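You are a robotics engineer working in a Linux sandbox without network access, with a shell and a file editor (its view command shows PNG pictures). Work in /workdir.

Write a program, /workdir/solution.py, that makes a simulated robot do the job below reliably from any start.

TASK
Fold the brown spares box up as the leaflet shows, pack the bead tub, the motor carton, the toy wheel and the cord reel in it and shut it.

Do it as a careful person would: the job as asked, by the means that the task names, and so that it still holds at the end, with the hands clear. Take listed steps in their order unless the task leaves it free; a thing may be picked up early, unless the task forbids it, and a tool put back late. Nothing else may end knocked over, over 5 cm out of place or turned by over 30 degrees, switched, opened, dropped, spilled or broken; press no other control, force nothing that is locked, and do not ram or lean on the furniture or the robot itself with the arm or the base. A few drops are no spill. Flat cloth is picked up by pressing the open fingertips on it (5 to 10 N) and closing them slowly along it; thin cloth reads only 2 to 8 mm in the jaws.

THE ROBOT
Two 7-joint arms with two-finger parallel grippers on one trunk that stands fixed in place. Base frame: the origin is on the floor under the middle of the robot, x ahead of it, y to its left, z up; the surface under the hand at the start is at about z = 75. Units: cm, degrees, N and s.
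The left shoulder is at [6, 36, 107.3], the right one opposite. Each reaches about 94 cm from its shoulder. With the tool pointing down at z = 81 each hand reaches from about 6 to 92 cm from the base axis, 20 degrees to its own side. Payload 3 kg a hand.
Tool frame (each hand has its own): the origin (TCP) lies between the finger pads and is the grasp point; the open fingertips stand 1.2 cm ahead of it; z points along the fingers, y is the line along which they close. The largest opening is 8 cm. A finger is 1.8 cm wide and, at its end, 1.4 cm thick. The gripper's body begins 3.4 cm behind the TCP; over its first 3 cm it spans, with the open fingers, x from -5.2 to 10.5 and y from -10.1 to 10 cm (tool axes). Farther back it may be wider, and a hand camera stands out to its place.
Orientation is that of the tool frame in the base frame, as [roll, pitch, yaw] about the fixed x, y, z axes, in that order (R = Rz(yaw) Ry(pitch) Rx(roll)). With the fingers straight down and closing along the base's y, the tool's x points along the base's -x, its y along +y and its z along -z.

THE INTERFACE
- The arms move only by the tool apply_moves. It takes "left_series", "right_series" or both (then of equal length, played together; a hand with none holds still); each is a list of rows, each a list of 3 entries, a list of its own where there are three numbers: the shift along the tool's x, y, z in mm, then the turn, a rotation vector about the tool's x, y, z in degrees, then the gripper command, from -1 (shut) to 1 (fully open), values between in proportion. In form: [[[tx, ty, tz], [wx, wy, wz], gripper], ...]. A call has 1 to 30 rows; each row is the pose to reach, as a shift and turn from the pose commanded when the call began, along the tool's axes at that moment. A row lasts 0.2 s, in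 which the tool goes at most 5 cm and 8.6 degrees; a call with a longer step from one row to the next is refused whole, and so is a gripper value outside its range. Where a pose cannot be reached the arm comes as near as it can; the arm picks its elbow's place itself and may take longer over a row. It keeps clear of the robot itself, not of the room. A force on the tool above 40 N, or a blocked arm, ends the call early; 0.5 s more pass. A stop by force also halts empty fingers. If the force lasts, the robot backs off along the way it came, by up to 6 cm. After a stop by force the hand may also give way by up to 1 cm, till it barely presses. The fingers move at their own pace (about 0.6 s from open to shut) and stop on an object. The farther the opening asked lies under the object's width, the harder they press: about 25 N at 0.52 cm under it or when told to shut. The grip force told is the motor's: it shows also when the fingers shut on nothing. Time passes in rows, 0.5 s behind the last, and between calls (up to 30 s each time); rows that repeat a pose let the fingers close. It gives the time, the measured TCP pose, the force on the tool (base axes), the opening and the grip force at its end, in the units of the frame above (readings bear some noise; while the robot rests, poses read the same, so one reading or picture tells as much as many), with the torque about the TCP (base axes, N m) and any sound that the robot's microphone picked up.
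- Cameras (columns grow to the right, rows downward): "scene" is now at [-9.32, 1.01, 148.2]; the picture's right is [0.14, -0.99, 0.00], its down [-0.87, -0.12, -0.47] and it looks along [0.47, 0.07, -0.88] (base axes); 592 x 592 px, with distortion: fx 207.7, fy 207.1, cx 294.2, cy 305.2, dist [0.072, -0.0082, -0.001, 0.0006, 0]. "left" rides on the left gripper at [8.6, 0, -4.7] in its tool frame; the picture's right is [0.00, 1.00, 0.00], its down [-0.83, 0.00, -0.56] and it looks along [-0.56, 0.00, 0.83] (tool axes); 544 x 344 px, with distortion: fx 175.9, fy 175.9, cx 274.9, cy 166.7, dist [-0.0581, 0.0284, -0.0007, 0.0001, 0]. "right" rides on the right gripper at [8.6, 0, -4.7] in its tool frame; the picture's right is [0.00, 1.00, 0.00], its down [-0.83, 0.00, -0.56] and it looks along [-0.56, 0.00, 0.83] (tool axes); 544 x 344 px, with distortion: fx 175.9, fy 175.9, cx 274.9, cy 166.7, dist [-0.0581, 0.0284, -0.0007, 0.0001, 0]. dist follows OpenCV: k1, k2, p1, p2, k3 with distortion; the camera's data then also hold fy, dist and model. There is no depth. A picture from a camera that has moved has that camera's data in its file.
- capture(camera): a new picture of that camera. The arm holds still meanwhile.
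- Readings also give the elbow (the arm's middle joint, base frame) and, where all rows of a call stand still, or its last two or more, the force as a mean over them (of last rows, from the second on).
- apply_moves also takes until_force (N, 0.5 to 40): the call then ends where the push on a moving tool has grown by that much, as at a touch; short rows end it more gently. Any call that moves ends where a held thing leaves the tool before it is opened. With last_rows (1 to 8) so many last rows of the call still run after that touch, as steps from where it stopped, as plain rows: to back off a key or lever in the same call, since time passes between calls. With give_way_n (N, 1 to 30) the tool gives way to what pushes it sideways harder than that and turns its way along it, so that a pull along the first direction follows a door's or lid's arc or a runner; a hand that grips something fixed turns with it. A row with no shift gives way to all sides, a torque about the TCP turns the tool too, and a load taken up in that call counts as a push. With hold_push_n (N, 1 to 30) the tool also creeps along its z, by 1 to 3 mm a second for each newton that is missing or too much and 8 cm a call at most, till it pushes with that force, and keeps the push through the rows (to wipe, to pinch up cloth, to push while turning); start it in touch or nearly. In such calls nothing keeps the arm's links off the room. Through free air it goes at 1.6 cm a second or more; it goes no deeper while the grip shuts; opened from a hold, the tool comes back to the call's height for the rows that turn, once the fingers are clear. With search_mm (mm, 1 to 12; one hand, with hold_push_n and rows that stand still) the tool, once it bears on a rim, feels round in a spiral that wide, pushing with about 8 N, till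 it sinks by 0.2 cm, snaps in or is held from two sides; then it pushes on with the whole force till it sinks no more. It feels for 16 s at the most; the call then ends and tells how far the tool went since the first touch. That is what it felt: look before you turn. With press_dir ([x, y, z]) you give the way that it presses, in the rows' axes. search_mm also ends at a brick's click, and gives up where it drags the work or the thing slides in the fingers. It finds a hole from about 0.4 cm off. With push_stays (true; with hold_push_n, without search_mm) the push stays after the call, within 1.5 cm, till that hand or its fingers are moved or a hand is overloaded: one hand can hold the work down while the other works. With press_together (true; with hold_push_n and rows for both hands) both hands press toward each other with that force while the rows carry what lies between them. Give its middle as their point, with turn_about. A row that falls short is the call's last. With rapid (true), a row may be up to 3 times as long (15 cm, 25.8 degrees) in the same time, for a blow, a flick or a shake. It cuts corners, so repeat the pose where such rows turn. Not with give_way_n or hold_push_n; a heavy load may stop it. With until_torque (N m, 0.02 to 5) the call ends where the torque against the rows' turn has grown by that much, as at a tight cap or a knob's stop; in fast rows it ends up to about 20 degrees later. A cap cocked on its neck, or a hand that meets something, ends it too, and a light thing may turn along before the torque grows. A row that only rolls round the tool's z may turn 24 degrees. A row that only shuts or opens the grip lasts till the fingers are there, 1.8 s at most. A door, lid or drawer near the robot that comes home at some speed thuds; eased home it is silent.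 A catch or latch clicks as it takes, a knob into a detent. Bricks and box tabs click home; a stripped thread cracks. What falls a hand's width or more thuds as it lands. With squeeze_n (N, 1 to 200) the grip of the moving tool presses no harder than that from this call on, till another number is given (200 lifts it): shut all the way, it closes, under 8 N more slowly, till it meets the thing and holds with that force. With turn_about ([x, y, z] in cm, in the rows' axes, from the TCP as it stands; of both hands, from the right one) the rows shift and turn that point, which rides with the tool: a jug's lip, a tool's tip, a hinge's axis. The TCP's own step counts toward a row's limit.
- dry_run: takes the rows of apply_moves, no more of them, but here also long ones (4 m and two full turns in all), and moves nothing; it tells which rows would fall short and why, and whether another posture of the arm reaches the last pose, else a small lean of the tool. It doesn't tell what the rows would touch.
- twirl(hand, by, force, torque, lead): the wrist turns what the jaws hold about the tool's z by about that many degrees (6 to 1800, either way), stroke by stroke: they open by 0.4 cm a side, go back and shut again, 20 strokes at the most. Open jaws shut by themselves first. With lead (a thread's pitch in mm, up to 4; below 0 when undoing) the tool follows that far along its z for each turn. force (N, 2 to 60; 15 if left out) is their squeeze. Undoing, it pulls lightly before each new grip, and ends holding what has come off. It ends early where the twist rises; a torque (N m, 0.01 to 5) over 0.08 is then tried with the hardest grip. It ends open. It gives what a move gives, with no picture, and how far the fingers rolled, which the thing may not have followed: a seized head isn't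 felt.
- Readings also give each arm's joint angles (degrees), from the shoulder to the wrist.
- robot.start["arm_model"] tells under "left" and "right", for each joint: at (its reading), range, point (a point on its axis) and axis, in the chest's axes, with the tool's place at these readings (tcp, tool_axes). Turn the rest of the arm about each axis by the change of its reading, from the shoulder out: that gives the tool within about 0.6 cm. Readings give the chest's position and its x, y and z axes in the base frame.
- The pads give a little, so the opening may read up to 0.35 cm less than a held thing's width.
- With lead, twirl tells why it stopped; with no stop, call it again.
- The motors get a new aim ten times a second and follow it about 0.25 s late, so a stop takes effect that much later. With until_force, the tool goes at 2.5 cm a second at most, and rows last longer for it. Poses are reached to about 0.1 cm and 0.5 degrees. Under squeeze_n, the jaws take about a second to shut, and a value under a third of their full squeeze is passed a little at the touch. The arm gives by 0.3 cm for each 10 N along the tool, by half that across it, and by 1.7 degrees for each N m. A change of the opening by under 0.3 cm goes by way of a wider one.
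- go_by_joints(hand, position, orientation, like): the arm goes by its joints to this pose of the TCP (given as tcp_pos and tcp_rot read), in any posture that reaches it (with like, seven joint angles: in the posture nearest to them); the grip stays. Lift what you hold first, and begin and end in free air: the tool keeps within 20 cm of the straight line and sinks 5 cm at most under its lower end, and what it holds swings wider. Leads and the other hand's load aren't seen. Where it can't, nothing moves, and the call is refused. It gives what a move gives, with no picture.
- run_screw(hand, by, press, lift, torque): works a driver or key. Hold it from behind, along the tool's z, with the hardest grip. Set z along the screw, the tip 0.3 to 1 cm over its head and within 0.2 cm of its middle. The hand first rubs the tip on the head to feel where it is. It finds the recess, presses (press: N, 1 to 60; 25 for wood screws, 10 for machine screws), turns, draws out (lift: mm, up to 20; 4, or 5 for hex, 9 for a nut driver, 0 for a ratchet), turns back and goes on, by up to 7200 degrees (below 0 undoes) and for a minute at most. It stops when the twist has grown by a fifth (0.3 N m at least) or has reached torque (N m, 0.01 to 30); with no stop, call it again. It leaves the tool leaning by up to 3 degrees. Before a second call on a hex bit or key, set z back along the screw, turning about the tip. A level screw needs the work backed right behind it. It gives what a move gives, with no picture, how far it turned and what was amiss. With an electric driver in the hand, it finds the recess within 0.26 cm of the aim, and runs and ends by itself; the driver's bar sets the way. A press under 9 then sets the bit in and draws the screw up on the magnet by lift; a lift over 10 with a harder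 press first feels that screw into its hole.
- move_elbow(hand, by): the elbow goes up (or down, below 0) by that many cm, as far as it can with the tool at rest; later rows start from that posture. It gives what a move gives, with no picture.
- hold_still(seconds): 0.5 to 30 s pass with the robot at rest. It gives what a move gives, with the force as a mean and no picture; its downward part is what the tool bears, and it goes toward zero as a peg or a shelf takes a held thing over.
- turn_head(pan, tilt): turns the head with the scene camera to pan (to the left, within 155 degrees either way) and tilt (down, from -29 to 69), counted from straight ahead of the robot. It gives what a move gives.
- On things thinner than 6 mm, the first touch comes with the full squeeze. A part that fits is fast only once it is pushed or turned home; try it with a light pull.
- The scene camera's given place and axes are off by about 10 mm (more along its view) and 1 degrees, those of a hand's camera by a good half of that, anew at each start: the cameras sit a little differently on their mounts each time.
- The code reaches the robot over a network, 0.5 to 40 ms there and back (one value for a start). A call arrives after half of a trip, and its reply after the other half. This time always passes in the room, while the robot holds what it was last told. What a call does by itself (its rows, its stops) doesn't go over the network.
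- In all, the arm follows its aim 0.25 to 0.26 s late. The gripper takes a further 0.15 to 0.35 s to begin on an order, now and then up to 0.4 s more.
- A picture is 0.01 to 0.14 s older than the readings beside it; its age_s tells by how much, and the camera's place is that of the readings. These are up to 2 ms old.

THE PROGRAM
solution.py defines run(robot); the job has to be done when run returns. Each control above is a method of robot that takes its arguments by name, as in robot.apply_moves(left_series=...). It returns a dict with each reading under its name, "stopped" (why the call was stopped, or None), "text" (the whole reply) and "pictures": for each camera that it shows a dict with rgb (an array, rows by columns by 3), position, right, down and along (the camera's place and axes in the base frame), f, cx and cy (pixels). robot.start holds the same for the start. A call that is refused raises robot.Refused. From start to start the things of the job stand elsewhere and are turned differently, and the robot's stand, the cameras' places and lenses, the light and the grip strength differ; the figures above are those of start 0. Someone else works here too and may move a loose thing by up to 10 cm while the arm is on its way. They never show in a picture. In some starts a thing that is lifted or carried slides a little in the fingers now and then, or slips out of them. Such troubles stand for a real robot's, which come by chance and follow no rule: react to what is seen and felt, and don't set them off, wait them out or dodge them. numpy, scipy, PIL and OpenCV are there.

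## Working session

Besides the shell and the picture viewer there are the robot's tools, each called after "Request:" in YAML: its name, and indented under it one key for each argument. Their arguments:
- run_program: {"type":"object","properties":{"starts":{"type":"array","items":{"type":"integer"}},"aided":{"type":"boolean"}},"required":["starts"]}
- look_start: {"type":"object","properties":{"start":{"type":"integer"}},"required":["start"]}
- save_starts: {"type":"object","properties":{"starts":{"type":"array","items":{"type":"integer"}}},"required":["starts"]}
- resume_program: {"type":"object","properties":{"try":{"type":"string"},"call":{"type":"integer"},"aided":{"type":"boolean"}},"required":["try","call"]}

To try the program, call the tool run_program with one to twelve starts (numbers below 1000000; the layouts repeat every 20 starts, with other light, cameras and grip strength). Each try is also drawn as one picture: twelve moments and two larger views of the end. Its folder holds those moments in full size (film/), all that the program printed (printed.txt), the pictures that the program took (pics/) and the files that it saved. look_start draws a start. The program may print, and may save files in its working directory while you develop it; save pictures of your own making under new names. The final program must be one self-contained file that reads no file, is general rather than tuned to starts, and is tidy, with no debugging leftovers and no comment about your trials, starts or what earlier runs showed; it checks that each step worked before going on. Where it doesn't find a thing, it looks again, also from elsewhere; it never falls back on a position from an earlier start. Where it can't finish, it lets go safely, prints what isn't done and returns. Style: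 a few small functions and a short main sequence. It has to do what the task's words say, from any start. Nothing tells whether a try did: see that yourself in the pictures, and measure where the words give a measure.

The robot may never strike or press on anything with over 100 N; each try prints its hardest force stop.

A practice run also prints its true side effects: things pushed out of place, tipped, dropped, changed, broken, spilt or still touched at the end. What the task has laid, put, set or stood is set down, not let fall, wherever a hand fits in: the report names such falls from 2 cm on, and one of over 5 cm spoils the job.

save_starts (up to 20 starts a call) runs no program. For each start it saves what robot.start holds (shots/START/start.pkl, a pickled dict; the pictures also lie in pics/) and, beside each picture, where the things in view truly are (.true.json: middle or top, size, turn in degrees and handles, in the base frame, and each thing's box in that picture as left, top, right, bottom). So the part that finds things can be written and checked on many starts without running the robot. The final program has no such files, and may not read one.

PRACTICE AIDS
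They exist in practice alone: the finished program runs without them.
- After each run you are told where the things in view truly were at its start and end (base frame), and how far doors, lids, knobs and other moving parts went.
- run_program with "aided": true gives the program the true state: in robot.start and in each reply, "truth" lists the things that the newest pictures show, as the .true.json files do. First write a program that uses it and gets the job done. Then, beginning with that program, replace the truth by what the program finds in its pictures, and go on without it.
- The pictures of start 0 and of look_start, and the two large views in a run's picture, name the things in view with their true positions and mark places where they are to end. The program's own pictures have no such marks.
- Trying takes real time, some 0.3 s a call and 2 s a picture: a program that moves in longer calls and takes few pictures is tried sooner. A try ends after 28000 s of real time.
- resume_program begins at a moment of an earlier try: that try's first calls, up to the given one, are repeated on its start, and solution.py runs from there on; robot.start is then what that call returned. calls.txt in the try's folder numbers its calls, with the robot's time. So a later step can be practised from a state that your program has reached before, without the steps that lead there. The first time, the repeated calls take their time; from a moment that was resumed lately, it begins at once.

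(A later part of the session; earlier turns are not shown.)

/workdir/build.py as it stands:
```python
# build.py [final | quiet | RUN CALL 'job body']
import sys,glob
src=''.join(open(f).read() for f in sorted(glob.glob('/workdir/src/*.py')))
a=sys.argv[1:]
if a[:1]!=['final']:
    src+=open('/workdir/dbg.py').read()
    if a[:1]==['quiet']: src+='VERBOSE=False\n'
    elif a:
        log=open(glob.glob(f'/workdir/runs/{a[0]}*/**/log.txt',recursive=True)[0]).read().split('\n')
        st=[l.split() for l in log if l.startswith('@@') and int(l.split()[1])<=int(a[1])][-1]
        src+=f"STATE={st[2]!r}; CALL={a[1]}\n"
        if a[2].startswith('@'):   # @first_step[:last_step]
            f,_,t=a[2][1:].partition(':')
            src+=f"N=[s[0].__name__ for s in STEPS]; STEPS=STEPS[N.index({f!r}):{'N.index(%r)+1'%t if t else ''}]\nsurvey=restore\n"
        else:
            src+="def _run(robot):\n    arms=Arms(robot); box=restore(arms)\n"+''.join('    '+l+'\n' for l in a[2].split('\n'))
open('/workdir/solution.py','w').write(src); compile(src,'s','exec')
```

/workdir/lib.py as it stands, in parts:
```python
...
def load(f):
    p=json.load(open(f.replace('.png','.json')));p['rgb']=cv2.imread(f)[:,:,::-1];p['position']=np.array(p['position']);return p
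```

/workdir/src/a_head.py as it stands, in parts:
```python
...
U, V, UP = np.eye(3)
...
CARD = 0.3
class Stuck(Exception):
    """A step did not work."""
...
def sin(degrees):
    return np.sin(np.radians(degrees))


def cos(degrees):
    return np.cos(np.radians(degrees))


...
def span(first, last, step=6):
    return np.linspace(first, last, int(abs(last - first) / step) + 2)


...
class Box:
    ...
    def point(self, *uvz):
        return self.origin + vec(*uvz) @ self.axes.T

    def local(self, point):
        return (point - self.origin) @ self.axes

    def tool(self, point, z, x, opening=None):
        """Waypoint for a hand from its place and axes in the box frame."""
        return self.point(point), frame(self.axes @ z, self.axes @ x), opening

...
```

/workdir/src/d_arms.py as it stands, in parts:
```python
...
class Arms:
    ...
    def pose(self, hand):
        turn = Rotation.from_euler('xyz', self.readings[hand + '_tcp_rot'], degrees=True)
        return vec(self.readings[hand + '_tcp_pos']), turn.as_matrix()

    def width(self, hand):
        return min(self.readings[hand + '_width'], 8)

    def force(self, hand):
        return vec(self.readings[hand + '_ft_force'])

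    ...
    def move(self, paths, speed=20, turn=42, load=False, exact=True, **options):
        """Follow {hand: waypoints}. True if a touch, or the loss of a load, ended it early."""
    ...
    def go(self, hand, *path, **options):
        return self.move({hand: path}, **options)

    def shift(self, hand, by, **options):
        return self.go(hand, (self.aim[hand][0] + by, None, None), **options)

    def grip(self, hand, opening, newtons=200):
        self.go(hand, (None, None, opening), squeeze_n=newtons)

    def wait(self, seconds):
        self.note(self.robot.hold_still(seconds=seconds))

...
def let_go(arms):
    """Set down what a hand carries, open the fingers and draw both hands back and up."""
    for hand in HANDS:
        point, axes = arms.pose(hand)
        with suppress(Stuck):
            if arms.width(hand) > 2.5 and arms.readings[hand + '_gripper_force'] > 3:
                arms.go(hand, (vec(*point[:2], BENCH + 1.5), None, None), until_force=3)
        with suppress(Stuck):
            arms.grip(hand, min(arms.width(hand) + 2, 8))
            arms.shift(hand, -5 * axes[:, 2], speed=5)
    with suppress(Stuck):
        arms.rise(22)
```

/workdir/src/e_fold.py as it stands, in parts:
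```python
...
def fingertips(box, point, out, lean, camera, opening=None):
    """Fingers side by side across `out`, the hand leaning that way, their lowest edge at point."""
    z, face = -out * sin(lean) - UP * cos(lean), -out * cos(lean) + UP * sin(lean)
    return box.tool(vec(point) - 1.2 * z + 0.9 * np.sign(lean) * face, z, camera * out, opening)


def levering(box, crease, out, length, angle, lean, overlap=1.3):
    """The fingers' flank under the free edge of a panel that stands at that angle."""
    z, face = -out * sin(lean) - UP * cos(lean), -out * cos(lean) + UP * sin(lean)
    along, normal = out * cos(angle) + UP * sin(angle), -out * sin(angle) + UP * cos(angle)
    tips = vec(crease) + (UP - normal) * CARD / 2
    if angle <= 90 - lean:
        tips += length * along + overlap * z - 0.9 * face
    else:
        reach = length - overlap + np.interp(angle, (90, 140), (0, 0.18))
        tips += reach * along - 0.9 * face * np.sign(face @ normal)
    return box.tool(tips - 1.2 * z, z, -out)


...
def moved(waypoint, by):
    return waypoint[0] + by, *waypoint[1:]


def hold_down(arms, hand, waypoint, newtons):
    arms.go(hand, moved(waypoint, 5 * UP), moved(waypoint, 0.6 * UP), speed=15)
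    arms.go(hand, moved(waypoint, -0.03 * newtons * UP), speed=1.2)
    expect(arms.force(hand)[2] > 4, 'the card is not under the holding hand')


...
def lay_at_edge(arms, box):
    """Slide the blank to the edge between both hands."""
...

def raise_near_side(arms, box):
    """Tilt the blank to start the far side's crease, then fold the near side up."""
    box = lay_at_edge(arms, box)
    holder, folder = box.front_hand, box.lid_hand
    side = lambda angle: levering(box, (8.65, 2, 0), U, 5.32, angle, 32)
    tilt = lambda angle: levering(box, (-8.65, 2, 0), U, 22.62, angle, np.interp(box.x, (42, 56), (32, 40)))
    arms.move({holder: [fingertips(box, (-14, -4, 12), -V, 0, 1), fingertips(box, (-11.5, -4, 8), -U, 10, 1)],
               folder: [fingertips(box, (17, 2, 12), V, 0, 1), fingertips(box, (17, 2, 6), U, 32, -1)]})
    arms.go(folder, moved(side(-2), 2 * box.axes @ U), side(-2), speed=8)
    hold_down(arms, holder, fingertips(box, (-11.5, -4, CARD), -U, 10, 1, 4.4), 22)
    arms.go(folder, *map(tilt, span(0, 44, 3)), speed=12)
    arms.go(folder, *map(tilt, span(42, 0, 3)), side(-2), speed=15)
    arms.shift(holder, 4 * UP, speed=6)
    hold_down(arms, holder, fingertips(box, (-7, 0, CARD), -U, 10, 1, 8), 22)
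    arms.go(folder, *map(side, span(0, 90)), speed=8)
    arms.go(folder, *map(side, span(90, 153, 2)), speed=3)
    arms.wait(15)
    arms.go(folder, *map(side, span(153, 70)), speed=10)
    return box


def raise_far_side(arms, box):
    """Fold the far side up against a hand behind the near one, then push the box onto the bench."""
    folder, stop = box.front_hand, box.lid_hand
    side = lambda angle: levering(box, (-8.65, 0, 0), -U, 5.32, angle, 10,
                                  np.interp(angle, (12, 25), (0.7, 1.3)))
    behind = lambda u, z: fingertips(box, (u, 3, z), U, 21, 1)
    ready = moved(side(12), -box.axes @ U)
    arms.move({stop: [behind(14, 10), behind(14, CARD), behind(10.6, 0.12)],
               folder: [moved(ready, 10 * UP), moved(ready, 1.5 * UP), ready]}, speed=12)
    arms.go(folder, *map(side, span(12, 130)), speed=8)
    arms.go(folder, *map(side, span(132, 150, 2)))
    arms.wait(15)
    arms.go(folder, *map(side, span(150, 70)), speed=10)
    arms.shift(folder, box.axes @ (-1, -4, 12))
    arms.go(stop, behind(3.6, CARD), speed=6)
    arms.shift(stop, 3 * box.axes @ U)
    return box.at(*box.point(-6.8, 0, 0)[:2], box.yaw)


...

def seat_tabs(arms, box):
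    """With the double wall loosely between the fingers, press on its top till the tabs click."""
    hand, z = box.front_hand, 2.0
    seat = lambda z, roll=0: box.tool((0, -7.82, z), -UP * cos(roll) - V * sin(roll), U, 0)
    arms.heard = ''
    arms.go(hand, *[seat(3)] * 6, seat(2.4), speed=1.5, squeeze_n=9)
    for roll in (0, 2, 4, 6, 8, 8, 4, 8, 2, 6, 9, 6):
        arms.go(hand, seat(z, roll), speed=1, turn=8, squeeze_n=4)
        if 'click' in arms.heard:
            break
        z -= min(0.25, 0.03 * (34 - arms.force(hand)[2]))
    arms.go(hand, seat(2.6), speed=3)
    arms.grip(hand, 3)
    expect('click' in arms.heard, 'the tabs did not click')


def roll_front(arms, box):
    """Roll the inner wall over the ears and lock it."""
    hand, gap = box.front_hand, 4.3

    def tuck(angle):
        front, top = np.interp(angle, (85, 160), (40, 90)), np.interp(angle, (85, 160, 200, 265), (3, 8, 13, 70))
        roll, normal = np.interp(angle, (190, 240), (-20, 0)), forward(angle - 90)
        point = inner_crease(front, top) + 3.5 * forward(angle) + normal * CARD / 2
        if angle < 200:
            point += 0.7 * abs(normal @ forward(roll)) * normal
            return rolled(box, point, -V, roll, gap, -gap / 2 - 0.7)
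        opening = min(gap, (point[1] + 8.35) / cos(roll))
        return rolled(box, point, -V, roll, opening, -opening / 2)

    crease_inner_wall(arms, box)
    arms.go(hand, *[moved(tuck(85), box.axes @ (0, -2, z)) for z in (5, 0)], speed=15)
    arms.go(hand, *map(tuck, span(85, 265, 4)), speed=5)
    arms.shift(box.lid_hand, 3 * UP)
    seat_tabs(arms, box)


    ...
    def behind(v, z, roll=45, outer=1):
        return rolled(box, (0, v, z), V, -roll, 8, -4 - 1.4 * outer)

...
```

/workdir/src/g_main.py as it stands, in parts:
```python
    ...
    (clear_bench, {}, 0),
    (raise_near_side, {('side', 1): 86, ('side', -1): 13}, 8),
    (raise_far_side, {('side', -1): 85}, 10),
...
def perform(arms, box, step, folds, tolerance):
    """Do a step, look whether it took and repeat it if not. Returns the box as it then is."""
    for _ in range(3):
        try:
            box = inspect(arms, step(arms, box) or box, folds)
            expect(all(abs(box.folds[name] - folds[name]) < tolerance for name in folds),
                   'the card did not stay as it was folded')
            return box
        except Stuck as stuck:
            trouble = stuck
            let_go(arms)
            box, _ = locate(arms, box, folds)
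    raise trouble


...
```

Request:
resume_program:
  try: "080_start100"
  call: 253
  aided: true

```text
start 100: the program crashed; ended at 465 s after 8 calls; force stops 1, the hardest at 40 N; side effects: spares front is still touched; spares inner is still touched; spares roll is still touched; picture: runs/083_start100/film.png
truly, at the start (base frame, cm): brown spares box middle [47.1, 7.1, 75.1], turned -147.0 degrees; bead tub middle [51.6, 43.5, 76.3], turned 126.0 degrees; brown spares box inside top [47.2, 7.0, 75.3], turned -147.0 degrees; motor carton middle [50.9, 32.9, 76.3], turned -175.0 degrees; toy wheel middle [58.0, -34.1, 76.0], turned 44.0 degrees; cord reel middle [36.0, -24.1, 76.3], turned 169.0 degrees; brown spares box left front ear middle [50.8, 22.3, 75.1], turned to -0.0 degrees (shut 90.0, open 0.0); brown spares box right lid wing middle [50.1, -16.5, 75.1], turned to 0.0 degrees (shut 90.0, open 0.0); brown spares box lid flap middle [63.9, -18.9, 75.1], turned to 0.0 degrees (shut 90.0, open 0.0); brown spares box lid middle [58.5, -10.7, 75.1], turned to 0.0 degrees (shut 90.0, open 0.0); brown spares box left side middle [56.6, 13.2, 75.1], turned to -0.0 degrees (shut 90.0, open 0.0); brown spares box right back ear middle [43.4, -8.0, 75.1], turned to 0.0 degrees (shut 90.0, open 0.0); brown spares box left lid wing middle [67.3, -5.4, 75.1], turned to 0.0 degrees (shut 90.0, open 0.0); brown spares box back wall middle [53.0, -2.0, 75.1], turned to -0.0 degrees (shut 90.0, open 0.0); brown spares box front wall middle [41.2, 16.2, 75.1], turned to -0.0 degrees (shut 90.0, open 0.0); brown spares box wall top middle [39.6, 18.7, 75.1], turned to -0.0 degrees (shut 90.0, open 0.0)
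truly, at the end (base frame, cm): brown spares box middle [48.3, 5.8, 75.2], turned -177.0 degrees; bead tub middle [51.0, 49.0, 76.3], turned 126.0 degrees; brown spares box inside top [48.3, 5.6, 75.3], turned -177.0 degrees; motor carton middle [59.2, 53.0, 76.3], turned -174.0 degrees; toy wheel middle [51.2, -49.0, 76.0], turned 50.0 degrees; cord reel middle [58.7, -53.0, 76.3], turned 169.0 degrees; brown spares box front wall middle [47.9, 13.9, 77.8], turned to 90.3 degrees (shut 90.0, open 0.0); brown spares box inner wall middle [47.9, 13.3, 78.1], turned to 109.2 degrees (shut 90.0, open 0.0); brown spares box wall top middle [47.9, 13.5, 80.6], turned to 70.9 degrees (shut 90.0, open 0.0); brown spares box lid middle [49.5, -15.3, 75.2], turned to -0.0 degrees (shut 90.0, open 0.0); brown spares box right front ear middle [42.1, 13.3, 77.9], turned to 89.9 degrees (shut 90.0, open 0.0); brown spares box lid flap middle [50.0, -25.2, 75.2], turned to 0.1 degrees (shut 90.0, open 0.0); brown spares box right lid wing middle [39.3, -16.2, 75.2], turned to 0.2 degrees (shut 90.0, open 0.0); brown spares box left lid wing middle [59.7, -15.1, 75.2], turned to 1.1 degrees (shut 90.0, open 0.0); brown spares box back wall middle [48.9, -5.0, 75.2], turned to 0.0 degrees (shut 90.0, open 0.0); brown spares box right side middle [39.6, 5.3, 77.8], turned to 88.4 degrees (shut 90.0, open 0.0)
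truly, parts that move: brown spares box left front ear turns from 90 (shut) to 0 (open) degrees: -0 at the start, -0 to -0 on the way, -0 at the end; brown spares box right lid wing turns from 90 (shut) to 0 (open) degrees: 0 at the start, 0 to 0.2 on the way, 0.2 at the end; brown spares box lid flap turns from 90 (shut) to 0 (open) degrees: 0 at the start, 0 to 0.1 on the way, 0.1 at the end; brown spares box lid turns from 90 (shut) to 0 (open) degrees: 0 at the start, 0 to 0.1 on the way, -0 at the end; brown spares box left side turns from 90 (shut) to 0 (open) degrees: -0 at the start, -0 to -0 on the way, -0 at the end; brown spares box right back ear turns from 90 (shut) to 0 (open) degrees: 0 at the start, 0 to 0 on the way, 0 at the end; brown spares box left lid wing turns from 90 (shut) to 0 (open) degrees: 0 at the start, 0 to 1.1 on the way, 1.1 at the end; brown spares box back wall turns from 90 (shut) to 0 (open) degrees: -0 at the start, -0.1 to -0 on the way, 0 at the end
a [ 0.05 -7.9   2.55] [ 2.1 -3.1 13.5] 1.26 7.7 [90.4, 52.8, 121.6, 87.6, 89.9] 
(0, 4) [-0.   -7.86  2.53] [ 3.3 -3.8 22.6] 1.3 4.4 [90.4, 54.7, 119.6, 87.7, 90.0] 
(2, 4) [-0.   -7.89  2.36] [ 4.5 -5.3 27.5] 1.31 5.0 [90.5, 68.6, 107.2, 88.3, 90.0] 
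(4, 4) [-0.   -7.9   2.36] [ 4.  -6.5 29.1] 1.31 4.6 [90.5, 68.8, 107.1, 88.3, 90.1] 
(6, 4) [-0.03 -7.89  2.35] [ 1.7 -3.7 29.3] 1.36 6.3 [90.5, 68.8, 107.2, 88.3, 90.1] 
(6, 10) [-0.03 -7.88  2.35] [ 2.7 -5.3 30.4] 1.32 10.8 [90.5, 68.8, 107.3, 88.3, 90.1] 
(6, 20) [-0.03 -7.9   2.35] [ 2.9 -6.9 30.8] 1.25 15.2 [90.5, 68.8, 107.9, 88.3, 90.1] 
261 _run:1258 app L[-0.1 -7.9 2.4]f1w1.03 IW=109 WT=71 box=[48.3,5.8,75.1],-177,0  STOP stopped in row 1 (left hand): the force on the tool passed its limit at 40 N (the readings are from after the  [60,28,-26,138,21,21,19]
261 !! a hand met something
Traceback (most recent call last):
  File "solution.py", line 1246, in run
    try: _run(LOG)
         ~~~~^^^^^
  File "solution.py", line 1258, in _run
    arms.go(hand, seat(z, roll), speed=1, turn=8, squeeze_n=sq); st((roll,sq))
    ~~~~~~~^^^^^^^^^^^^^^^^^^^^^^^^^^^^^^^^^^^^^^^^^^^^^^^^^^^^
  File "solution.py", line 439, in go
    return self.move({hand: path}, **options)
           ~~~~~~~~~^^^^^^^^^^^^^^^^^^^^^^^^^
  File "solution.py", line 424, in move
    expect('limit' not in stopped and 'blocked' not in stopped, 'a hand met something')
    ~~~~~~^^^^^^^^^^^^^^^^^^^^^^^^^^^^^^^^^^^^^^^^^^^^^^^^^^^^^^^^^^^^^^^^^^^^^^^^^^^^^
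  File "solution.py", line 53, in expect
    raise Stuck(trouble)
<run_path>.Stuck: a hand met something
```

```bash
cd /workdir && cat > /tmp/b.txt <<'EOF'
hand=box.front_hand
seat = lambda z, roll=0, u=0, v=0: box.tool((u, -7.82+v, z), -UP * cos(roll) - V * sin(roll), U, 0)
def st(t): print(t, np.array2string(box.local(arms.pose(hand)[0]),precision=2), arms.force(hand)@box.axes, arms.width(hand), arms.readings[hand+'_gripper_force'], [LOG.T.get(n,{}).get('now') for n in ('front wall','wall top','inner wall','right side','right front ear')], arms.heard)
for k in range(3):
    arms.go(hand, *[seat(2.6, 4*(k>0))] * 6, speed=1.5, squeeze_n=14); st('a')
    z=2.0
    for roll in (2,4,6,6,6):
        arms.go(hand, seat(z, roll), speed=1, turn=8, squeeze_n=4); st(roll)
        if 'click' in arms.heard: return
        z -= min(0.25, 0.03 * (32 - arms.force(hand)[2]))
    arms.go(hand, seat(2.6,4), speed=2); st('up')
EOF
python3 build.py 080_start100 253 "$(cat /tmp/b.txt)"
```

```text
(no output)
```

Request:
resume_program:
  try: "080_start100"
  call: 253
  aided: true

```text
start 100: the program ran to its end; ended at 461 s after 4 calls; force stops 0; side effects: spares front is still touched; spares inner is still touched; spares roll is still touched; picture: runs/084_start100/film.png
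truly, at the start (base frame, cm): brown spares box middle [47.1, 7.1, 75.1], turned -147.0 degrees; bead tub middle [51.6, 43.5, 76.3], turned 126.0 degrees; brown spares box inside top [47.2, 7.0, 75.3], turned -147.0 degrees; motor carton middle [50.9, 32.9, 76.3], turned -175.0 degrees; toy wheel middle [58.0, -34.1, 76.0], turned 44.0 degrees; cord reel middle [36.0, -24.1, 76.3], turned 169.0 degrees; brown spares box left front ear middle [50.8, 22.3, 75.1], turned to -0.0 degrees (shut 90.0, open 0.0); brown spares box right lid wing middle [50.1, -16.5, 75.1], turned to 0.0 degrees (shut 90.0, open 0.0); brown spares box lid flap middle [63.9, -18.9, 75.1], turned to 0.0 degrees (shut 90.0, open 0.0); brown spares box lid middle [58.5, -10.7, 75.1], turned to 0.0 degrees (shut 90.0, open 0.0); brown spares box left side middle [56.6, 13.2, 75.1], turned to -0.0 degrees (shut 90.0, open 0.0); brown spares box right back ear middle [43.4, -8.0, 75.1], turned to 0.0 degrees (shut 90.0, open 0.0); brown spares box left lid wing middle [67.3, -5.4, 75.1], turned to 0.0 degrees (shut 90.0, open 0.0); brown spares box back wall middle [53.0, -2.0, 75.1], turned to -0.0 degrees (shut 90.0, open 0.0); brown spares box front wall middle [41.2, 16.2, 75.1], turned to -0.0 degrees (shut 90.0, open 0.0); brown spares box wall top middle [39.6, 18.7, 75.1], turned to -0.0 degrees (shut 90.0, open 0.0)
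truly, at the end (base frame, cm): brown spares box middle [48.3, 5.8, 75.1], turned -177.0 degrees; bead tub middle [51.0, 49.0, 76.3], turned 126.0 degrees; brown spares box inside top [48.3, 5.6, 75.3], turned -177.0 degrees; motor carton middle [59.2, 53.0, 76.3], turned -174.0 degrees; toy wheel middle [51.2, -49.0, 76.0], turned 50.0 degrees; cord reel middle [58.7, -53.0, 76.3], turned 169.0 degrees; brown spares box front wall middle [47.9, 13.9, 77.8], turned to 90.5 degrees (shut 90.0, open 0.0); brown spares box inner wall middle [47.9, 13.3, 77.9], turned to 99.3 degrees (shut 90.0, open 0.0); brown spares box wall top middle [47.9, 13.6, 80.5], turned to 81.1 degrees (shut 90.0, open 0.0); brown spares box lid middle [49.4, -15.3, 75.2], turned to -0.0 degrees (shut 90.0, open 0.0); brown spares box right front ear middle [42.1, 13.3, 77.9], turned to 90.0 degrees (shut 90.0, open 0.0); brown spares box lid flap middle [49.9, -25.1, 75.2], turned to 0.1 degrees (shut 90.0, open 0.0); brown spares box right lid wing middle [39.2, -16.2, 75.2], turned to 0.2 degrees (shut 90.0, open 0.0); brown spares box left lid wing middle [59.6, -15.1, 75.2], turned to 1.1 degrees (shut 90.0, open 0.0); brown spares box back wall middle [48.9, -5.0, 75.1], turned to 0.0 degrees (shut 90.0, open 0.0); brown spares box right side middle [39.6, 5.3, 77.8], turned to 88.8 degrees (shut 90.0, open 0.0)
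truly, parts that move: brown spares box left front ear turns from 90 (shut) to 0 (open) degrees: -0 at the start, -0 to -0 on the way, -0 at the end; brown spares box right lid wing turns from 90 (shut) to 0 (open) degrees: 0 at the start, 0 to 0.2 on the way, 0.2 at the end; brown spares box lid flap turns from 90 (shut) to 0 (open) degrees: 0 at the start, 0 to 0.1 on the way, 0.1 at the end; brown spares box lid turns from 90 (shut) to 0 (open) degrees: 0 at the start, 0 to 0.1 on the way, -0 at the end; brown spares box left side turns from 90 (shut) to 0 (open) degrees: -0 at the start, -0 to -0 on the way, -0 at the end; brown spares box right back ear turns from 90 (shut) to 0 (open) degrees: 0 at the start, 0 to 0 on the way, 0 at the end; brown spares box left lid wing turns from 90 (shut) to 0 (open) degrees: 0 at the start, 0 to 1.1 on the way, 1.1 at the end; brown spares box back wall turns from 90 (shut) to 0 (open) degrees: -0 at the start, -0.1 to -0 on the way, 0 at the end
a [-0.06 -8.02  2.65] [-0.1 -3.7 12.6] 0.9 12.4 [90.5, 58.8, 120.5, 87.7, 90.0] 
2 [-0.06 -7.97  2.43] [ 4.  -6.2 21.9] 0.95 4.4 [90.5, 63.1, 116.6, 88.0, 90.0] 
4 [-0.07 -7.98  2.33] [ 1.7 -6.2 26.6] 1.0 5.7 [90.5, 74.4, 105.8, 88.5, 90.0] 
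6 [-0.08 -7.93  2.27] [ 0.5 -7.6 28.3] 1.06 4.2 [90.5, 81.1, 99.3, 88.8, 90.0]  click, click
```

```bash
cd /workdir && cp -r src src_080 && python3 - <<'EOF'
import re
p='src/e_fold.py'; s=open(p).read()
s=s.replace("""        tips += reach * along - 0.9 * face * np.sign(face @ normal)
    return box.tool(tips - 1.2 * z, z, -out)""","""        tips += reach * along
    return box.tool(tips - 0.9 * face - 1.2 * z, z, -out)""")
s=s.replace("tips += length * along + overlap * z - 0.9 * face","tips += length * along + overlap * z")
s=s.replace("""        reach = length - overlap + np.interp(angle, (90, 140), (0, 0.18))
        tips += reach * along
""","""        tips += (length - overlap + np.interp(angle, (90, 140), (0, 0.18))) * along
""")
a=s.index("def raise_near_side"); b=s.index("def raise_far_side")
s=s[:a]+'''def near_side(box, angle):
    return levering(box, (8.65, 2, 0), U, 5.32, angle, 32)


def reach_under(arms, box, held, opening):
    """One hand under the side that juts out, the other holding the blank down at that point."""
    holder, folder = box.front_hand, box.lid_hand
    arms.move({holder: [fingertips(box, (-14, -4, 12), -V, 0, 1), fingertips(box, (*held, 8), -U, 10, 1)],
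               folder: [fingertips(box, (17, 2, 12), V, 0, 1), fingertips(box, (17, 2, 6), U, 32, -1)]})
    arms.go(folder, moved(near_side(box, -2), 2 * box.axes @ U), near_side(box, -2), speed=8)
    hold_down(arms, holder, fingertips(box, (*held, CARD), -U, 10, 1, opening), 22)


def start_far_crease(arms, box):
    """Tilt the blank with its far side held down, so that this side will stand off the bench."""
    box = lay_at_edge(arms, box)
    lean = np.interp(box.x, (42, 56), (32, 40))
    tilt = lambda angle: levering(box, (-8.65, 2, 0), U, 22.62, angle, lean)
    reach_under(arms, box, (-11.5, -4), 4.4)
    arms.go(box.lid_hand, *map(tilt, span(0, 44, 3)), speed=12)
    arms.go(box.lid_hand, *map(tilt, span(42, 0, 3)), near_side(box, -2), speed=15)
    arms.shift(box.lid_hand, 4 * box.axes @ U, speed=8)
    return box


def raise_near_side(arms, box):
    """Fold the near side well past upright and hold it there, so that it springs back to upright."""
    folder, side = box.lid_hand, lambda angle: near_side(box, angle)
    reach_under(arms, box, (-7.3, 0), 8)
    arms.go(folder, *map(side, span(0, 90)), speed=8)
    arms.go(folder, *map(side, span(90, 154, 2)), speed=3)
    arms.wait(15)
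    arms.go(folder, *map(side, span(154, 70)), speed=10)


'''+s[b:]
a=s.index("def seat_tabs"); b=s.index("def roll_front")
s=s[:a]+'''def seat_tabs(arms, box):
    """Squeeze the double wall to bring the tabs over their slots, then press on its top."""
    hand = box.front_hand
    seat = lambda z, roll=0: box.tool((0, -7.82, z), -UP * cos(roll) - V * sin(roll), U, 0)
    seated = lambda: arms.heard.count('click') >= 2
    arms.heard = ''
    for squeeze in (14, 18, 22, 22):
        arms.go(hand, *[seat(2.7)] * 6, speed=1.5, squeeze_n=squeeze)
        z = 2.0
        for roll in (2, 4, 6, 6, 8, 6):
            arms.go(hand, seat(z, roll), speed=1, turn=8, squeeze_n=4, load=True)
            z -= min(0.25, 0.03 * (32 - arms.force(hand)[2]))
            if seated():
                break
        arms.go(hand, seat(2.6), speed=3)
        if seated():
            return arms.grip(hand, 3)
    raise Stuck('the tabs did not click')


'''+s[b:]
open(p,'w').write(s)
p='src/g_main.py'; s=open(p).read()
s=s.replace("""    (raise_near_side, {('side', 1): 86, ('side', -1): 13}, 8),""","""    (start_far_crease, {('side', -1): 13}, 8),
    (raise_near_side, {('side', 1): 86}, 8),""")
open(p,'w').write(s)
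p='src/d_arms.py'; s=open(p).read()
s=s.replace("min(arms.width(hand) + 2, 8)","min(arms.width(hand) + 3.5, 8)")
open(p,'w').write(s)
EOF
sed -n 8,24p src/e_fold.py; grep -n "STEP" runs/080_start119/log.txt runs/080_start104/log.txt | head; W=220 ./lg.sh 080_start119 120 175 | grep -v vote | cut -c1-200
```

```text
    return box.tool(vec(point) - 1.2 * z + 0.9 * np.sign(lean) * face, z, camera * out, opening)


def levering(box, crease, out, length, angle, lean, overlap=1.3):
    """The fingers' flank under the free edge of a panel that stands at that angle."""
    z, face = -out * sin(lean) - UP * cos(lean), -out * cos(lean) + UP * sin(lean)
    along, normal = out * cos(angle) + UP * sin(angle), -out * sin(angle) + UP * cos(angle)
    tips = vec(crease) + (UP - normal) * CARD / 2
    if angle <= 90 - lean:
        tips += length * along + overlap * z
    else:
        tips += (length - overlap + np.interp(angle, (90, 140), (0, 0.18))) * along
    return box.tool(tips - 0.9 * face - 1.2 * z, z, -out)


def rolled(box, point, out, roll, opening, offset):
    """Fingers closing along `out` and rolled toward it; point lies offset from their tips' middle."""
runs/080_start119/log.txt:33:## STEP clear_bench from 30
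runs/080_start119/log.txt:177:## STEP raise_near_side from 133
runs/080_start104/log.txt:18:## STEP clear_bench from 15
runs/080_start104/log.txt:118:## STEP raise_near_side from 87
runs/080_start104/log.txt:211:## STEP raise_far_side from 166
runs/080_start104/log.txt:230:## STEP fold_front_ears from 180
runs/080_start104/log.txt:262:## STEP fold_back_ears from 205
runs/080_start104/log.txt:294:## STEP raise_front from 230
runs/080_start104/log.txt:315:## STEP roll_front from 246
runs/080_start104/log.txt:351:## STEP raise_back from 273
120 release:1007 cap 
## cling toy wheel -0.01
121 set_down:1022 R[-17.6 53.7 10. ]f1w6.16 [-2,21,-11,128,7,32,-18]
## spot bead tub [42.2 48.6 45. ] err [-0.47 -0.45 40. ]
## spot motor carton [52. 48.3 26.6] err [-1.01 -0.7 0.57]
## spot toy wheel [ 58.2 -48.4 135. ] err [-0.46 0.71 23. ]
## spot cord reel [ 42.8 -48.6 0. ] err [ 0.03 0.45 32. ]
## 133 at [42.9 5.1 -1.5] e[-0.1 0. 0.5] sh1.00 
## STEP raise_near_side from 133
134 lay_at_edge:588 L[16.4 4.2 15.2]f1w7.97 R[-16.5 4. 15.3]f1w8.00 [21,-8,40,156,10,31,52] [24,29,12,104,-7,47,40]
135 lay_at_edge:589 L[16.4 4.1 2.1]f1w7.97 R[-16.5 3.9 2.3]f0w8.00 [31,21,20,151,-38,12,86] [26,43,9,103,-10,35,42]
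136 lay_at_edge:590 L[16.1 4.1 1.4]f1w7.97 R[-16.1 3.9 1.4]f1w8.00 [32,22,18,150,-40,11,88] [26,44,8,103,-10,34,43]
137 lay_at_edge:591 L[14.7 3.9 1.4]f1w7.97 R[-14.9 4. 1.4]f0w8.00 [31,23,19,149,-39,12,85] [27,42,8,106,-11,32,43]
138 lay_at_edge:593 L[15.8 3.9 1.3]f1w7.97 R[-13.9 3.8 1.3]f1w8.00 box=[42.0,5.1,75.2],179,0 [32,22,18,150,-40,11,87] [28,42,8,108,-11,31,44]
139 lay_at_edge:593 L[16.7 3.9 1.3]f2w7.97 R[-12.9 3.8 1.4]f1w8.00 box=[41.0,5.1,75.2],180,0 [33,22,18,151,-40,10,89] [28,41,8,109,-11,30,45]
140 lay_at_edge:593 L[17.7 3.8 1.3]f3w7.97 R[-11.9 3.7 1.4]f3w8.00 box=[40.0,5.2,75.2],180,0 [35,22,17,152,-41,10,90] [28,40,8,111,-11,30,46]
141 lay_at_edge:593 L[18.7 3.9 1.4]f1w7.97 R[-10.9 3.5 1.3]f1w8.00 box=[39.0,5.3,75.2],-180,0 [36,21,17,153,-41,9,92] [29,39,8,113,-11,29,46]
142 lay_at_edge:593 L[19.7 3.8 1.3]f1w7.97 R[-10. 3.3 1.3]f1w8.00 box=[38.1,5.4,75.2],-179,0 [38,21,16,154,-42,8,94] [30,39,8,114,-11,28,47]
143 lay_at_edge:593 L[20.8 3.7 1.3]f1w7.97 R[-9. 3.1 1.3]f0w8.00 box=[37.0,5.5,75.2],-179,0 [40,20,16,155,-42,8,96] [30,38,8,115,-11,27,48]
144 lay_at_edge:593 L[21.5 3.8 1.2]f2w7.98 R[-8.1 2.9 1.4]f1w8.00 box=[36.2,5.6,75.2],-179,0 [41,20,15,155,-42,8,98] [31,37,9,117,-12,27,48]
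145 lay_at_edge:594 L[22.7 3.8 1.7]f1w7.97 R[-9.1 2.9 1.8]f0w8.00 box=[36.1,5.6,75.2],-179,0 [42,19,16,156,-42,8,99] [30,38,9,115,-11,28,47]
## 151 at [36. 5.7 1.5] e[-0.1 0.1 0.5] sh0.78 
152 raise_near_side:605 L[-10.8 -4. 9.3]f1w7.97 R[16.9 2. 7.5]f1w8.00 [25,16,7,134,6,38,-152] [65,10,11,150,-74,34,-37]
153 raise_near_side:607 R[14.6 2.1 -0.8]f0w8.00 [68,27,4,142,-91,32,-23]
154 raise_near_side:608 L[-10.8 -4. 2.2]f1w4.36 [24,27,7,133,4,29,-152]
155 raise_near_side:608 L[-10.9 -3.9 1.6]f15w4.36 box=[36.2,5.6,75.2],-179,0 [24,28,7,133,4,28,-152]
156 raise_near_side:609 R[ 8.4 2.1 15.2]f3w8.00 BW=13 LS=41 RS=6 box=[38.5,5.6,81.0],-179,42 [60,0,5,150,-65,32,-60]
157 raise_near_side:610 R[14.6 2. -0.8]f1w8.00 BW=1 FW=2 LS=8 RS=1 box=[36.3,5.5,76.4],-178,8 [68,26,4,142,-91,32,-23]
158 raise_near_side:611 L[-10.9 -4.1 5. ]f1w4.36 LS=12 box=[36.2,5.6,75.2],-178,0 [25,22,6,134,5,32,-152]
159 raise_near_side:612 L[-6.3 0.1 2.2]f1w7.95 [29,25,9,136,5,27,-146]
160 raise_near_side:612 L[-6.4 0.1 1.6]f18w7.94 box=[36.3,5.6,75.1],-178,0 [29,26,9,135,5,26,-146]
161 raise_near_side:613 R[10.5 2. 4.7]f4w7.99 RS=76 box=[36.6,5.5,75.2],-178,1 [63,18,3,144,-85,30,-36]
162 raise_near_side:614 R[6.7 1.9 3.5]f8w7.99 FW=0 RBE=-4 RFE=-4 RS=137 box=[36.6,5.5,75.1],-178,0 [61,21,1,140,-89,28,-35]
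163 raise_near_side:614 R[5.3 1.9 3.9]f11w8.00 RBE=-19 RFE=-19 RS=144 box=[36.7,5.5,75.1],-178,0 [112,33,-51,142,-65,4,-48]
164 raise_near_side:615 hol RBE=-24 RFE=-24 
165 raise_near_side:616 R[6.4 2. 3.6]f4w8.00 RBE=-10 RFE=-10 RS=134 box=[37.1,5.5,75.1],-178,0 STOP row 4 (left hand): the force on the tool passed its limit at 40 N (the readings are from after the [
!! a hand met something
166 let_go:524 L[-6.8 0.1 1.6]f2w7.95 [29,26,9,135,4,26,-145]
167 let_go:525 L[-7.6 0.1 6.5]f1w7.95 [28,20,10,135,5,32,-145]
168 let_go:524 R[6.4 2. 3.5]f2w8.00 [114,33,-52,143,-66,4,-46]
169 let_go:525 R[9. 1.9 7.6]f0w8.00 RS=86 box=[38.5,5.5,75.2],-178,0 [118,20,-52,148,-65,15,-50]
170 let_go:527 L[-7.6 0.2 22.1]f2w7.95 R[ 9.1 2.1 21.9]f0w8.00 [26,0,12,133,7,54,-145] [121,-18,-52,149,-65,49,-65]
## 176 at [38.5 5.5 1.6] e[-0. 0. -0.4] sh0.88 RS-72/86 RFE-3/-10 RBE2/-10 LS12/12
```

```bash
cd /workdir && sed -i 's/            box, _ = locate(arms, box, folds)/            box = inspect(arms, box, folds)/' src/g_main.py && python3 build.py 080_start119 151 '@start_far_crease:roll_front'
```

```text
(no output)
```

Request:
resume_program:
  try: "080_start119"
  call: 151
  aided: true

```text
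start 119: the program ran to its end; ended at 514 s after 154 calls; force stops 1, the hardest at 40 N; side effects: none; picture: runs/085_start119/film.png
truly, at the start (base frame, cm): brown spares box middle [43.0, 5.1, 75.1], turned 178.0 degrees; bead tub middle [36.4, 36.9, 76.3], turned -175.0 degrees; brown spares box inside top [43.0, 4.9, 75.3], turned 178.0 degrees; motor carton middle [49.3, 29.8, 76.3], turned 25.0 degrees; toy wheel middle [61.5, -30.0, 76.0], turned -68.0 degrees; cord reel middle [35.8, -35.2, 76.3], turned -31.0 degrees; leaflet middle [73.6, 10.3, 88.3], turned -100.0 degrees; brown spares box left lid wing middle [52.6, -16.7, 75.1], turned to 0.0 degrees (shut 90.0, open 0.0); brown spares box left front ear middle [54.5, 15.5, 75.1], turned to -0.0 degrees (shut 90.0, open 0.0); brown spares box lid middle [42.4, -16.1, 75.1], turned to 0.0 degrees (shut 90.0, open 0.0); brown spares box lid flap middle [42.1, -25.9, 75.1], turned to 0.0 degrees (shut 90.0, open 0.0); brown spares box left back ear middle [54.0, -6.0, 75.1], turned to 0.0 degrees (shut 90.0, open 0.0); brown spares box back wall middle [42.7, -5.8, 75.1], turned to -0.0 degrees (shut 90.0, open 0.0); brown spares box inner wall middle [43.4, 21.8, 75.1], turned to -0.0 degrees (shut 90.0, open 0.0); brown spares box wall top middle [43.3, 18.9, 75.1], turned to -0.0 degrees (shut 90.0, open 0.0); brown spares box right lid wing middle [32.1, -16.1, 75.1], turned to 0.0 degrees (shut 90.0, open 0.0)
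truly, at the end (base frame, cm): brown spares box middle [43.0, 5.9, 75.2], turned -177.0 degrees; bead tub middle [42.7, 49.0, 76.3], turned -175.0 degrees; brown spares box inside top [43.0, 5.8, 75.3], turned -177.0 degrees; motor carton middle [53.0, 49.0, 76.3], turned 26.0 degrees; toy wheel middle [58.7, -49.1, 76.0], turned -68.0 degrees; cord reel middle [42.8, -49.1, 76.3], turned -32.0 degrees; brown spares box wall top middle [42.6, 13.8, 80.5], turned to 79.5 degrees (shut 90.0, open 0.0); brown spares box inner wall middle [42.7, 13.4, 78.0], turned to 99.6 degrees (shut 90.0, open 0.0); brown spares box front wall middle [42.6, 14.1, 77.8], turned to 89.6 degrees (shut 90.0, open 0.0); brown spares box right front ear middle [36.9, 13.5, 77.9], turned to 89.6 degrees (shut 90.0, open 0.0); brown spares box lid middle [44.1, -15.2, 75.1], turned to 0.1 degrees (shut 90.0, open 0.0); brown spares box right lid wing middle [33.9, -16.0, 75.2], turned to 1.2 degrees (shut 90.0, open 0.0); brown spares box lid flap middle [44.6, -25.0, 75.2], turned to 0.1 degrees (shut 90.0, open 0.0); brown spares box right side middle [34.3, 5.5, 77.8], turned to 88.9 degrees (shut 90.0, open 0.0); brown spares box left side middle [51.7, 6.4, 77.8], turned to 88.9 degrees (shut 90.0, open 0.0); brown spares box right back ear middle [37.7, -2.3, 77.9], turned to 88.3 degrees (shut 90.0, open 0.0)
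truly, parts that move: brown spares box left lid wing turns from 90 (shut) to 0 (open) degrees: 0 at the start, 0 to 1.3 on the way, 1.1 at the end; brown spares box left front ear turns from 90 (shut) to 0 (open) degrees: -0 at the start, -10.6 to 148.9 on the way, 89.6 at the end; brown spares box lid turns from 90 (shut) to 0 (open) degrees: 0 at the start, 0 to 0.9 on the way, 0.1 at the end; brown spares box lid flap turns from 90 (shut) to 0 (open) degrees: 0 at the start, 0 to 0.1 on the way, 0.1 at the end; brown spares box left back ear turns from 90 (shut) to 0 (open) degrees: 0 at the start, -10.8 to 150 on the way, 88.4 at the end; brown spares box back wall turns from 90 (shut) to 0 (open) degrees: -0 at the start, -1 to 13.1 on the way, -0.1 at the end; brown spares box inner wall turns from 90 (shut) to 0 (open) degrees: -0 at the start, -0 to 125.3 on the way, 99.6 at the end; brown spares box wall top turns from 90 (shut) to 0 (open) degrees: -0 at the start, -0.2 to 81.2 on the way, 79.5 at the end
164 at [36.1  5.7  2.1] e[-0.   0.1  0.1] sh0.75 LS12/12
179 at [36.3  5.6  2.3] e[-0.1  0.   0.3] sh0.83 RS87/87 RFE2/-12 RBE3/-12
180 raise_far_side:640 app L[-15.9 0. 1.9]f0w7.93 R[11. 2.9 1.5]f2w8.01   STOP stopped in row 19 (right hand): the force on the tool passed its limit at 40 N (the readings are from after th [30,34,1,119,8,36,27] [-46,-46,133,144,74,11,21]
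180 !! a hand met something
191 at [36.3  5.6  2.3] e[-0.1 -0.   0.3] sh0.74 RFE3/-12 RBE4/-12 LS67/12
197 at [36.3  5.6  2.3] e[-0.1  0.   0.3] sh0.84 RFE4/-12 RBE4/-12 LS13/12
211 at [43.3  5.9  2.7] e[-0.   0.  -0.3] sh0.92 RFE4/-12 RBE-7/-8 LS84/84
236 at [43.2  6.   3.1] e[-0.1  0.1  0.1] sh0.95 
261 at [43.2  6.   2.8] e[-0.   0.1 -0.2] sh0.97 
277 at [43.1  6.   3. ] e[-0.1  0.1  0. ] sh0.95 FW43/39
305 at [42.9  6.   3.2] e[-0.1  0.1  0.2] sh0.99 FW90/90 WT79/80 IW100/100
```

```bash
cd /workdir && grep -v '^@@' runs/085_start119/log.txt | awk '{n=($1=="##"||$1=="!!")?n:$1} n>=158&&n<=206' | sed 's/ app / /; s/STOP stopped in/STOP/; s/  */ /g' | cut -c1-230; python3 - <<'EOF'
import pickle
s=pickle.load(open('/workdir/shots/0/start.pkl','rb'))
for h in ('left','right'):
    m=s['arm_model'][h]
    print(h,[j['range'] for j in m['joints']] if 'joints' in m else m)
EOF
```

```text
158 start_far_crease:619 R[18.6 2. -0.7]f1w8.01 [71,26,7,143,-87,34,-21]
159 overlook:478 L[-10.9 -3.9 22. ]f1w4.34 R[18.6 2.1 21.9]f1w8.01 LS=12 box=[36.1,5.6,75.1],-178,0 [23,1,8,132,6,56,-151] [73,-16,10,154,-44,44,-66]
160 station:452 L[ 1.5 -12.2 25.9]f1w7.93 R[ 2.6 23.8 25.9]f0w8.01 [24,-29,6,155,9,62,-154] [66,-55,-34,174,-69,49,-97]
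161 station:456 go_ L[ 1.5 -12. 26. ]f1w7.93 [32,-34,1,161,1,53,32]
162 station:456 go_ R[ 2.5 24. 26. ]f1w8.01 [30,-35,2,161,1,54,31]
163 overlook:481 cap 
164 overlook:481 cap 
## 164 at [36.1 5.7 2.1] e[-0. 0.1 0.1] sh0.75 LS12/12
## vote+ (side,-1):737/0.58
## STEP raise_near_side from 164
## vote- (side,1):17352/0.04
165 reach_under:605 L[-6.6 -0.1 9.4]f0w7.93 R[16.8 2. 7.5]f1w8.01 [29,15,9,137,7,37,-146] [64,10,12,150,-76,34,-37]
166 reach_under:607 R[14.6 2.1 -0.8]f1w8.01 [66,26,5,142,-92,32,-23]
167 reach_under:608 L[-6.6 0. 2.2]f1w7.93 [29,26,9,135,6,28,-146]
168 reach_under:608 L[-6.6 0.1 1.6]f16w7.93 box=[36.2,5.6,75.1],-178,0 [29,27,9,135,5,26,-146]
169 raise_near_side:627 R[10.4 2. 4.8]f6w8.01 RS=77 box=[36.6,5.6,75.4],-178,2 [62,17,4,144,-86,30,-36]
170 raise_near_side:628 R[6.8 2. 3.4]f10w8.00 FW=0 RBE=-6 RFE=-6 RS=138 box=[36.6,5.6,75.1],-178,0 [60,21,2,141,-90,28,-35]
171 raise_near_side:628 R[6.6 2. 3.1]f14w7.99 RBE=-18 RFE=-18 RS=143 [31,25,30,140,-96,39,-35]
172 raise_near_side:629 hol RBE=-26 RFE=-26 RS=145 box=[36.5,5.6,75.1],-178,0 
173 raise_near_side:630 R[11.5 2.1 4.3]f1w8.01 RBE=-12 RFE=-12 RS=87 [33,21,34,145,-91,40,-34]
174 overlook:478 L[-6.6 -0.2 22. ]f0w7.93 R[11.7 2.1 21.9]f1w8.01 box=[36.4,5.6,75.1],-178,0 [28,-1,10,134,8,55,-146] [36,-16,36,154,-39,33,-79]
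175 station:452 L[ 1.4 -12. 25.9]f1w7.93 R[ 2.4 23.8 26. ]f1w8.01 [26,-28,5,155,9,62,-153] [60,-51,-29,174,-66,43,-101]
176 station:456 go_ L[ 1.3 -12. 26. ]f1w7.93 [32,-34,1,161,1,53,32]
177 station:456 go_ R[ 2.7 23.9 26. ]f1w8.01 [31,-35,1,161,1,53,31]
178 overlook:481 cap 
179 overlook:481 cap 
## 179 at [36.3 5.6 2.3] e[-0.1 0. 0.3] sh0.83 RS87/87 RFE2/-12 RBE3/-12
## vote+ (side,1):17828/0.95
## STEP raise_far_side from 179
## vote- (side,-1):1698/0.18
180 raise_far_side:640 L[-15.9 0. 1.9]f0w7.93 R[11. 2.9 1.5]f2w8.01 STOP row 19 (right hand): the force on the tool passed its limit at 40 N (the readings are from after th [30,34,1,119,8,36,27] [-46,-46,133,144,74,11,21]
!! a hand met something
181 let_go:524 L[-15.9 -0. 1.9]f1w7.93 [30,34,1,119,8,36,27]
182 let_go:525 L[-16.7 -0.1 6.8]f1w7.93 [30,28,1,119,8,42,27]
183 let_go:524 R[11. 2.9 1.5]f2w8.01 [-46,-45,133,144,74,11,20]
184 let_go:525 R[12.8 3. 6.2]f1w8.01 LEAF=[73.6,10.3] [-31,-42,120,150,64,16,30]
185 let_go:527 L[-16.7 -0.2 21.8]f1w7.93 R[12.6 2.9 21.9]f2w8.01 [30,12,1,117,6,59,30] [0,-49,77,153,43,42,38]
186 overlook:478 L[-16.7 -0.2 21.8]f0w7.93 R[12.7 2.9 22. ]f1w8.01 [30,12,1,117,6,59,30] [0,-49,77,153,43,42,38]
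187 station:452 L[ 1.2 -12.4 25.8]f1w7.93 R[ 2.8 23.8 25.7]f1w8.01 [29,-28,1,155,7,62,28] [1,-54,45,172,39,40,7]
188 station:456 go_ L[ 1.3 -12.1 26. ]f1w7.93 [32,-33,1,160,1,53,32]
189 station:456 go_ R[ 2.7 23.9 26. ]f1w8.01 [30,-34,2,161,1,53,31]
190 overlook:481 cap 
191 overlook:481 cap 
## 191 at [36.3 5.6 2.3] e[-0.1 -0. 0.3] sh0.74 RFE3/-12 RBE4/-12 LS67/12
## vote+ (side,-1):690/0.13
192 overlook:478 L[ 1.3 -12.1 26. ]f1w7.93 R[ 2.7 23.9 26. ]f1w8.01 [32,-33,1,160,1,53,32] [30,-34,2,161,1,53,31]
193 station:452 L[ 1.2 -12.1 26. ]f1w7.93 R[ 2.7 23.9 26. ]f1w8.01 [32,-33,1,160,1,53,32] [30,-34,2,161,1,53,31]
194 station:456 go_ L[ 1.3 -12.1 26. ]f1w7.93 [32,-33,1,160,1,53,32]
195 station:456 go_ R[ 2.7 23.9 26. ]f0w8.01 [30,-34,2,161,1,53,31]
196 overlook:481 cap 
197 overlook:481 cap 
## 197 at [36.3 5.6 2.3] e[-0.1 0. 0.3] sh0.84 RFE4/-12 RBE4/-12 LS13/12
198 raise_far_side:640 L[-15.9 0.1 1.5]f1w7.93 R[10.3 3.1 1.5]f0w8.01 [31,34,1,119,8,36,27] [-40,-52,128,143,82,18,16]
199 raise_far_side:642 L[-7.3 -0. 4.5]f6w7.93 LS=128 RBE=-5 RS=95 box=[35.8,5.6,75.5],-177,3 [34,22,4,135,10,31,31]
200 raise_far_side:643 L[-6.5 0. 3.8]f10w7.93 LBE=-5 LFE=-5 LS=139 box=[35.9,5.6,75.1],-177,0 [34,23,4,136,10,29,32]
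201 raise_far_side:644 hol LBE=-11 LFE=-11 LS=141 
202 raise_far_side:645 L[-11.5 -0.1 4.9]f0w7.93 LBE=-1 LFE=-1 LS=84 RBE=-8 RS=87 box=[36.1,5.6,75.2],-177,0 [32,26,2,128,8,35,29]
203 raise_far_side:646 L[-12.3 -4.1 16.9]f1w7.93 [29,8,1,131,7,49,28]
204 raise_far_side:647 R[3.1 3. 1.7]f1w8.01 box=[43.3,5.9,75.1],-177,0 [-51,-55,126,137,84,20,6]
205 raise_far_side:648 R[6.2 3.1 1.8]f1w8.01 [-46,-53,127,140,83,19,10]
206 overlook:478 L[-12.5 -4.1 22. ]f1w7.93 R[ 6.3 3. 22.2]f1w8.01 [29,4,1,129,6,57,28] [-14,-51,81,148,50,42,26]
left {'at': [5.21, -27.0, 5.27, 154.15, 3.0, 52.79, 8.09], 'range': [[-164.0, 164.0], [-99.0, 99.0], [-164.0, 164.0], [6.0, 174.0], [-164.0, 164.0], [-33.0, 179.0], [-209.0, 119.0]], 'point': [[6.0, 36.0, 0.0], [6.0, 36.0, 0.0], [-8.29, 37.3, 28.16], [-1.07, 35.88, 31.89], [34.08, 30.45, 15.22], [34.08, 30.45, 15.22], [42.79, 29.21, 4.52]], 'axis': [[0.0, 0.0, -1.0], [0.0907, 0.9959, 0.0], [0.4521, -0.0412, -0.891], [0.1719, 0.9842, 0.0417], [-0.7884, 0.112, 0.6048], [0.1407, 0.9901, 0.0], [0.0001, 0.0, 1.0]], 'slides': [False, False, False, False, False, False, False], 'tcp': [42.79, 29.21, -5.48], 'tool_axes': [[-1.0, -0.0001, 0.0001], [-0.0001, 1.0, 0.0], [-0.0001, 0.0, -1.0]]}
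right {'at': [17.84, -4.96, 4.86, 131.56, 0.53, 53.37, 22.37], 'range': [[-164.0, 164.0], [-99.0, 99.0], [-164.0, 164.0], [6.0, 174.0], [-164.0, 164.0], [-33.0, 179.0], [-209.0, 119.0]], 'point': [[6.0, -36.0, 0.0], [6.0, -36.0, 0.0], [3.4, -36.84, 31.48], [10.98, -33.66, 32.19], [44.0, -19.99, 15.9], [44.0, -19.99, 15.9], [52.14, -16.64, 5.2]], 'axis': [[0.0, 0.0, 1.0], [-0.3063, 0.9519, 0.0], [-0.0822, -0.0265, 0.9963], [-0.3856, 0.9226, -0.0073], [0.7422, 0.3055, -0.5966], [-0.3806, 0.9248, 0.0001], [0.0, 0.0001, -1.0]], 'slides': [False, False, False, False, False, False, False], 'tcp': [52.14, -16.64, -4.8], 'tool_axes': [[-1.0, 0.0, 0.0], [0.0, 1.0, 0.0001], [0.0, 0.0001, -1.0]]}
```

```bash
cd /workdir && python3 - <<'EOF'
p='src/e_fold.py'; s=open(p).read()
s=s.replace("""    arms.move({stop: [behind(14, 10), behind(14, CARD), behind(10.6, 0.12)],
               folder: [moved(ready, 10 * UP), moved(ready, 1.5 * UP), ready]}, speed=12)
""","""    arms.move({stop: [behind(12.4, 10), behind(12.4, 2), behind(10.6, 1)],
               folder: [moved(ready, z * UP) for z in (10, 2, 1)]}, speed=12)
    arms.move({stop: [behind(10.6, 0.12)], folder: [ready]}, speed=3)
""")
open(p,'w').write(s)
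EOF
python3 build.py quiet
```

```text
(no output)
```

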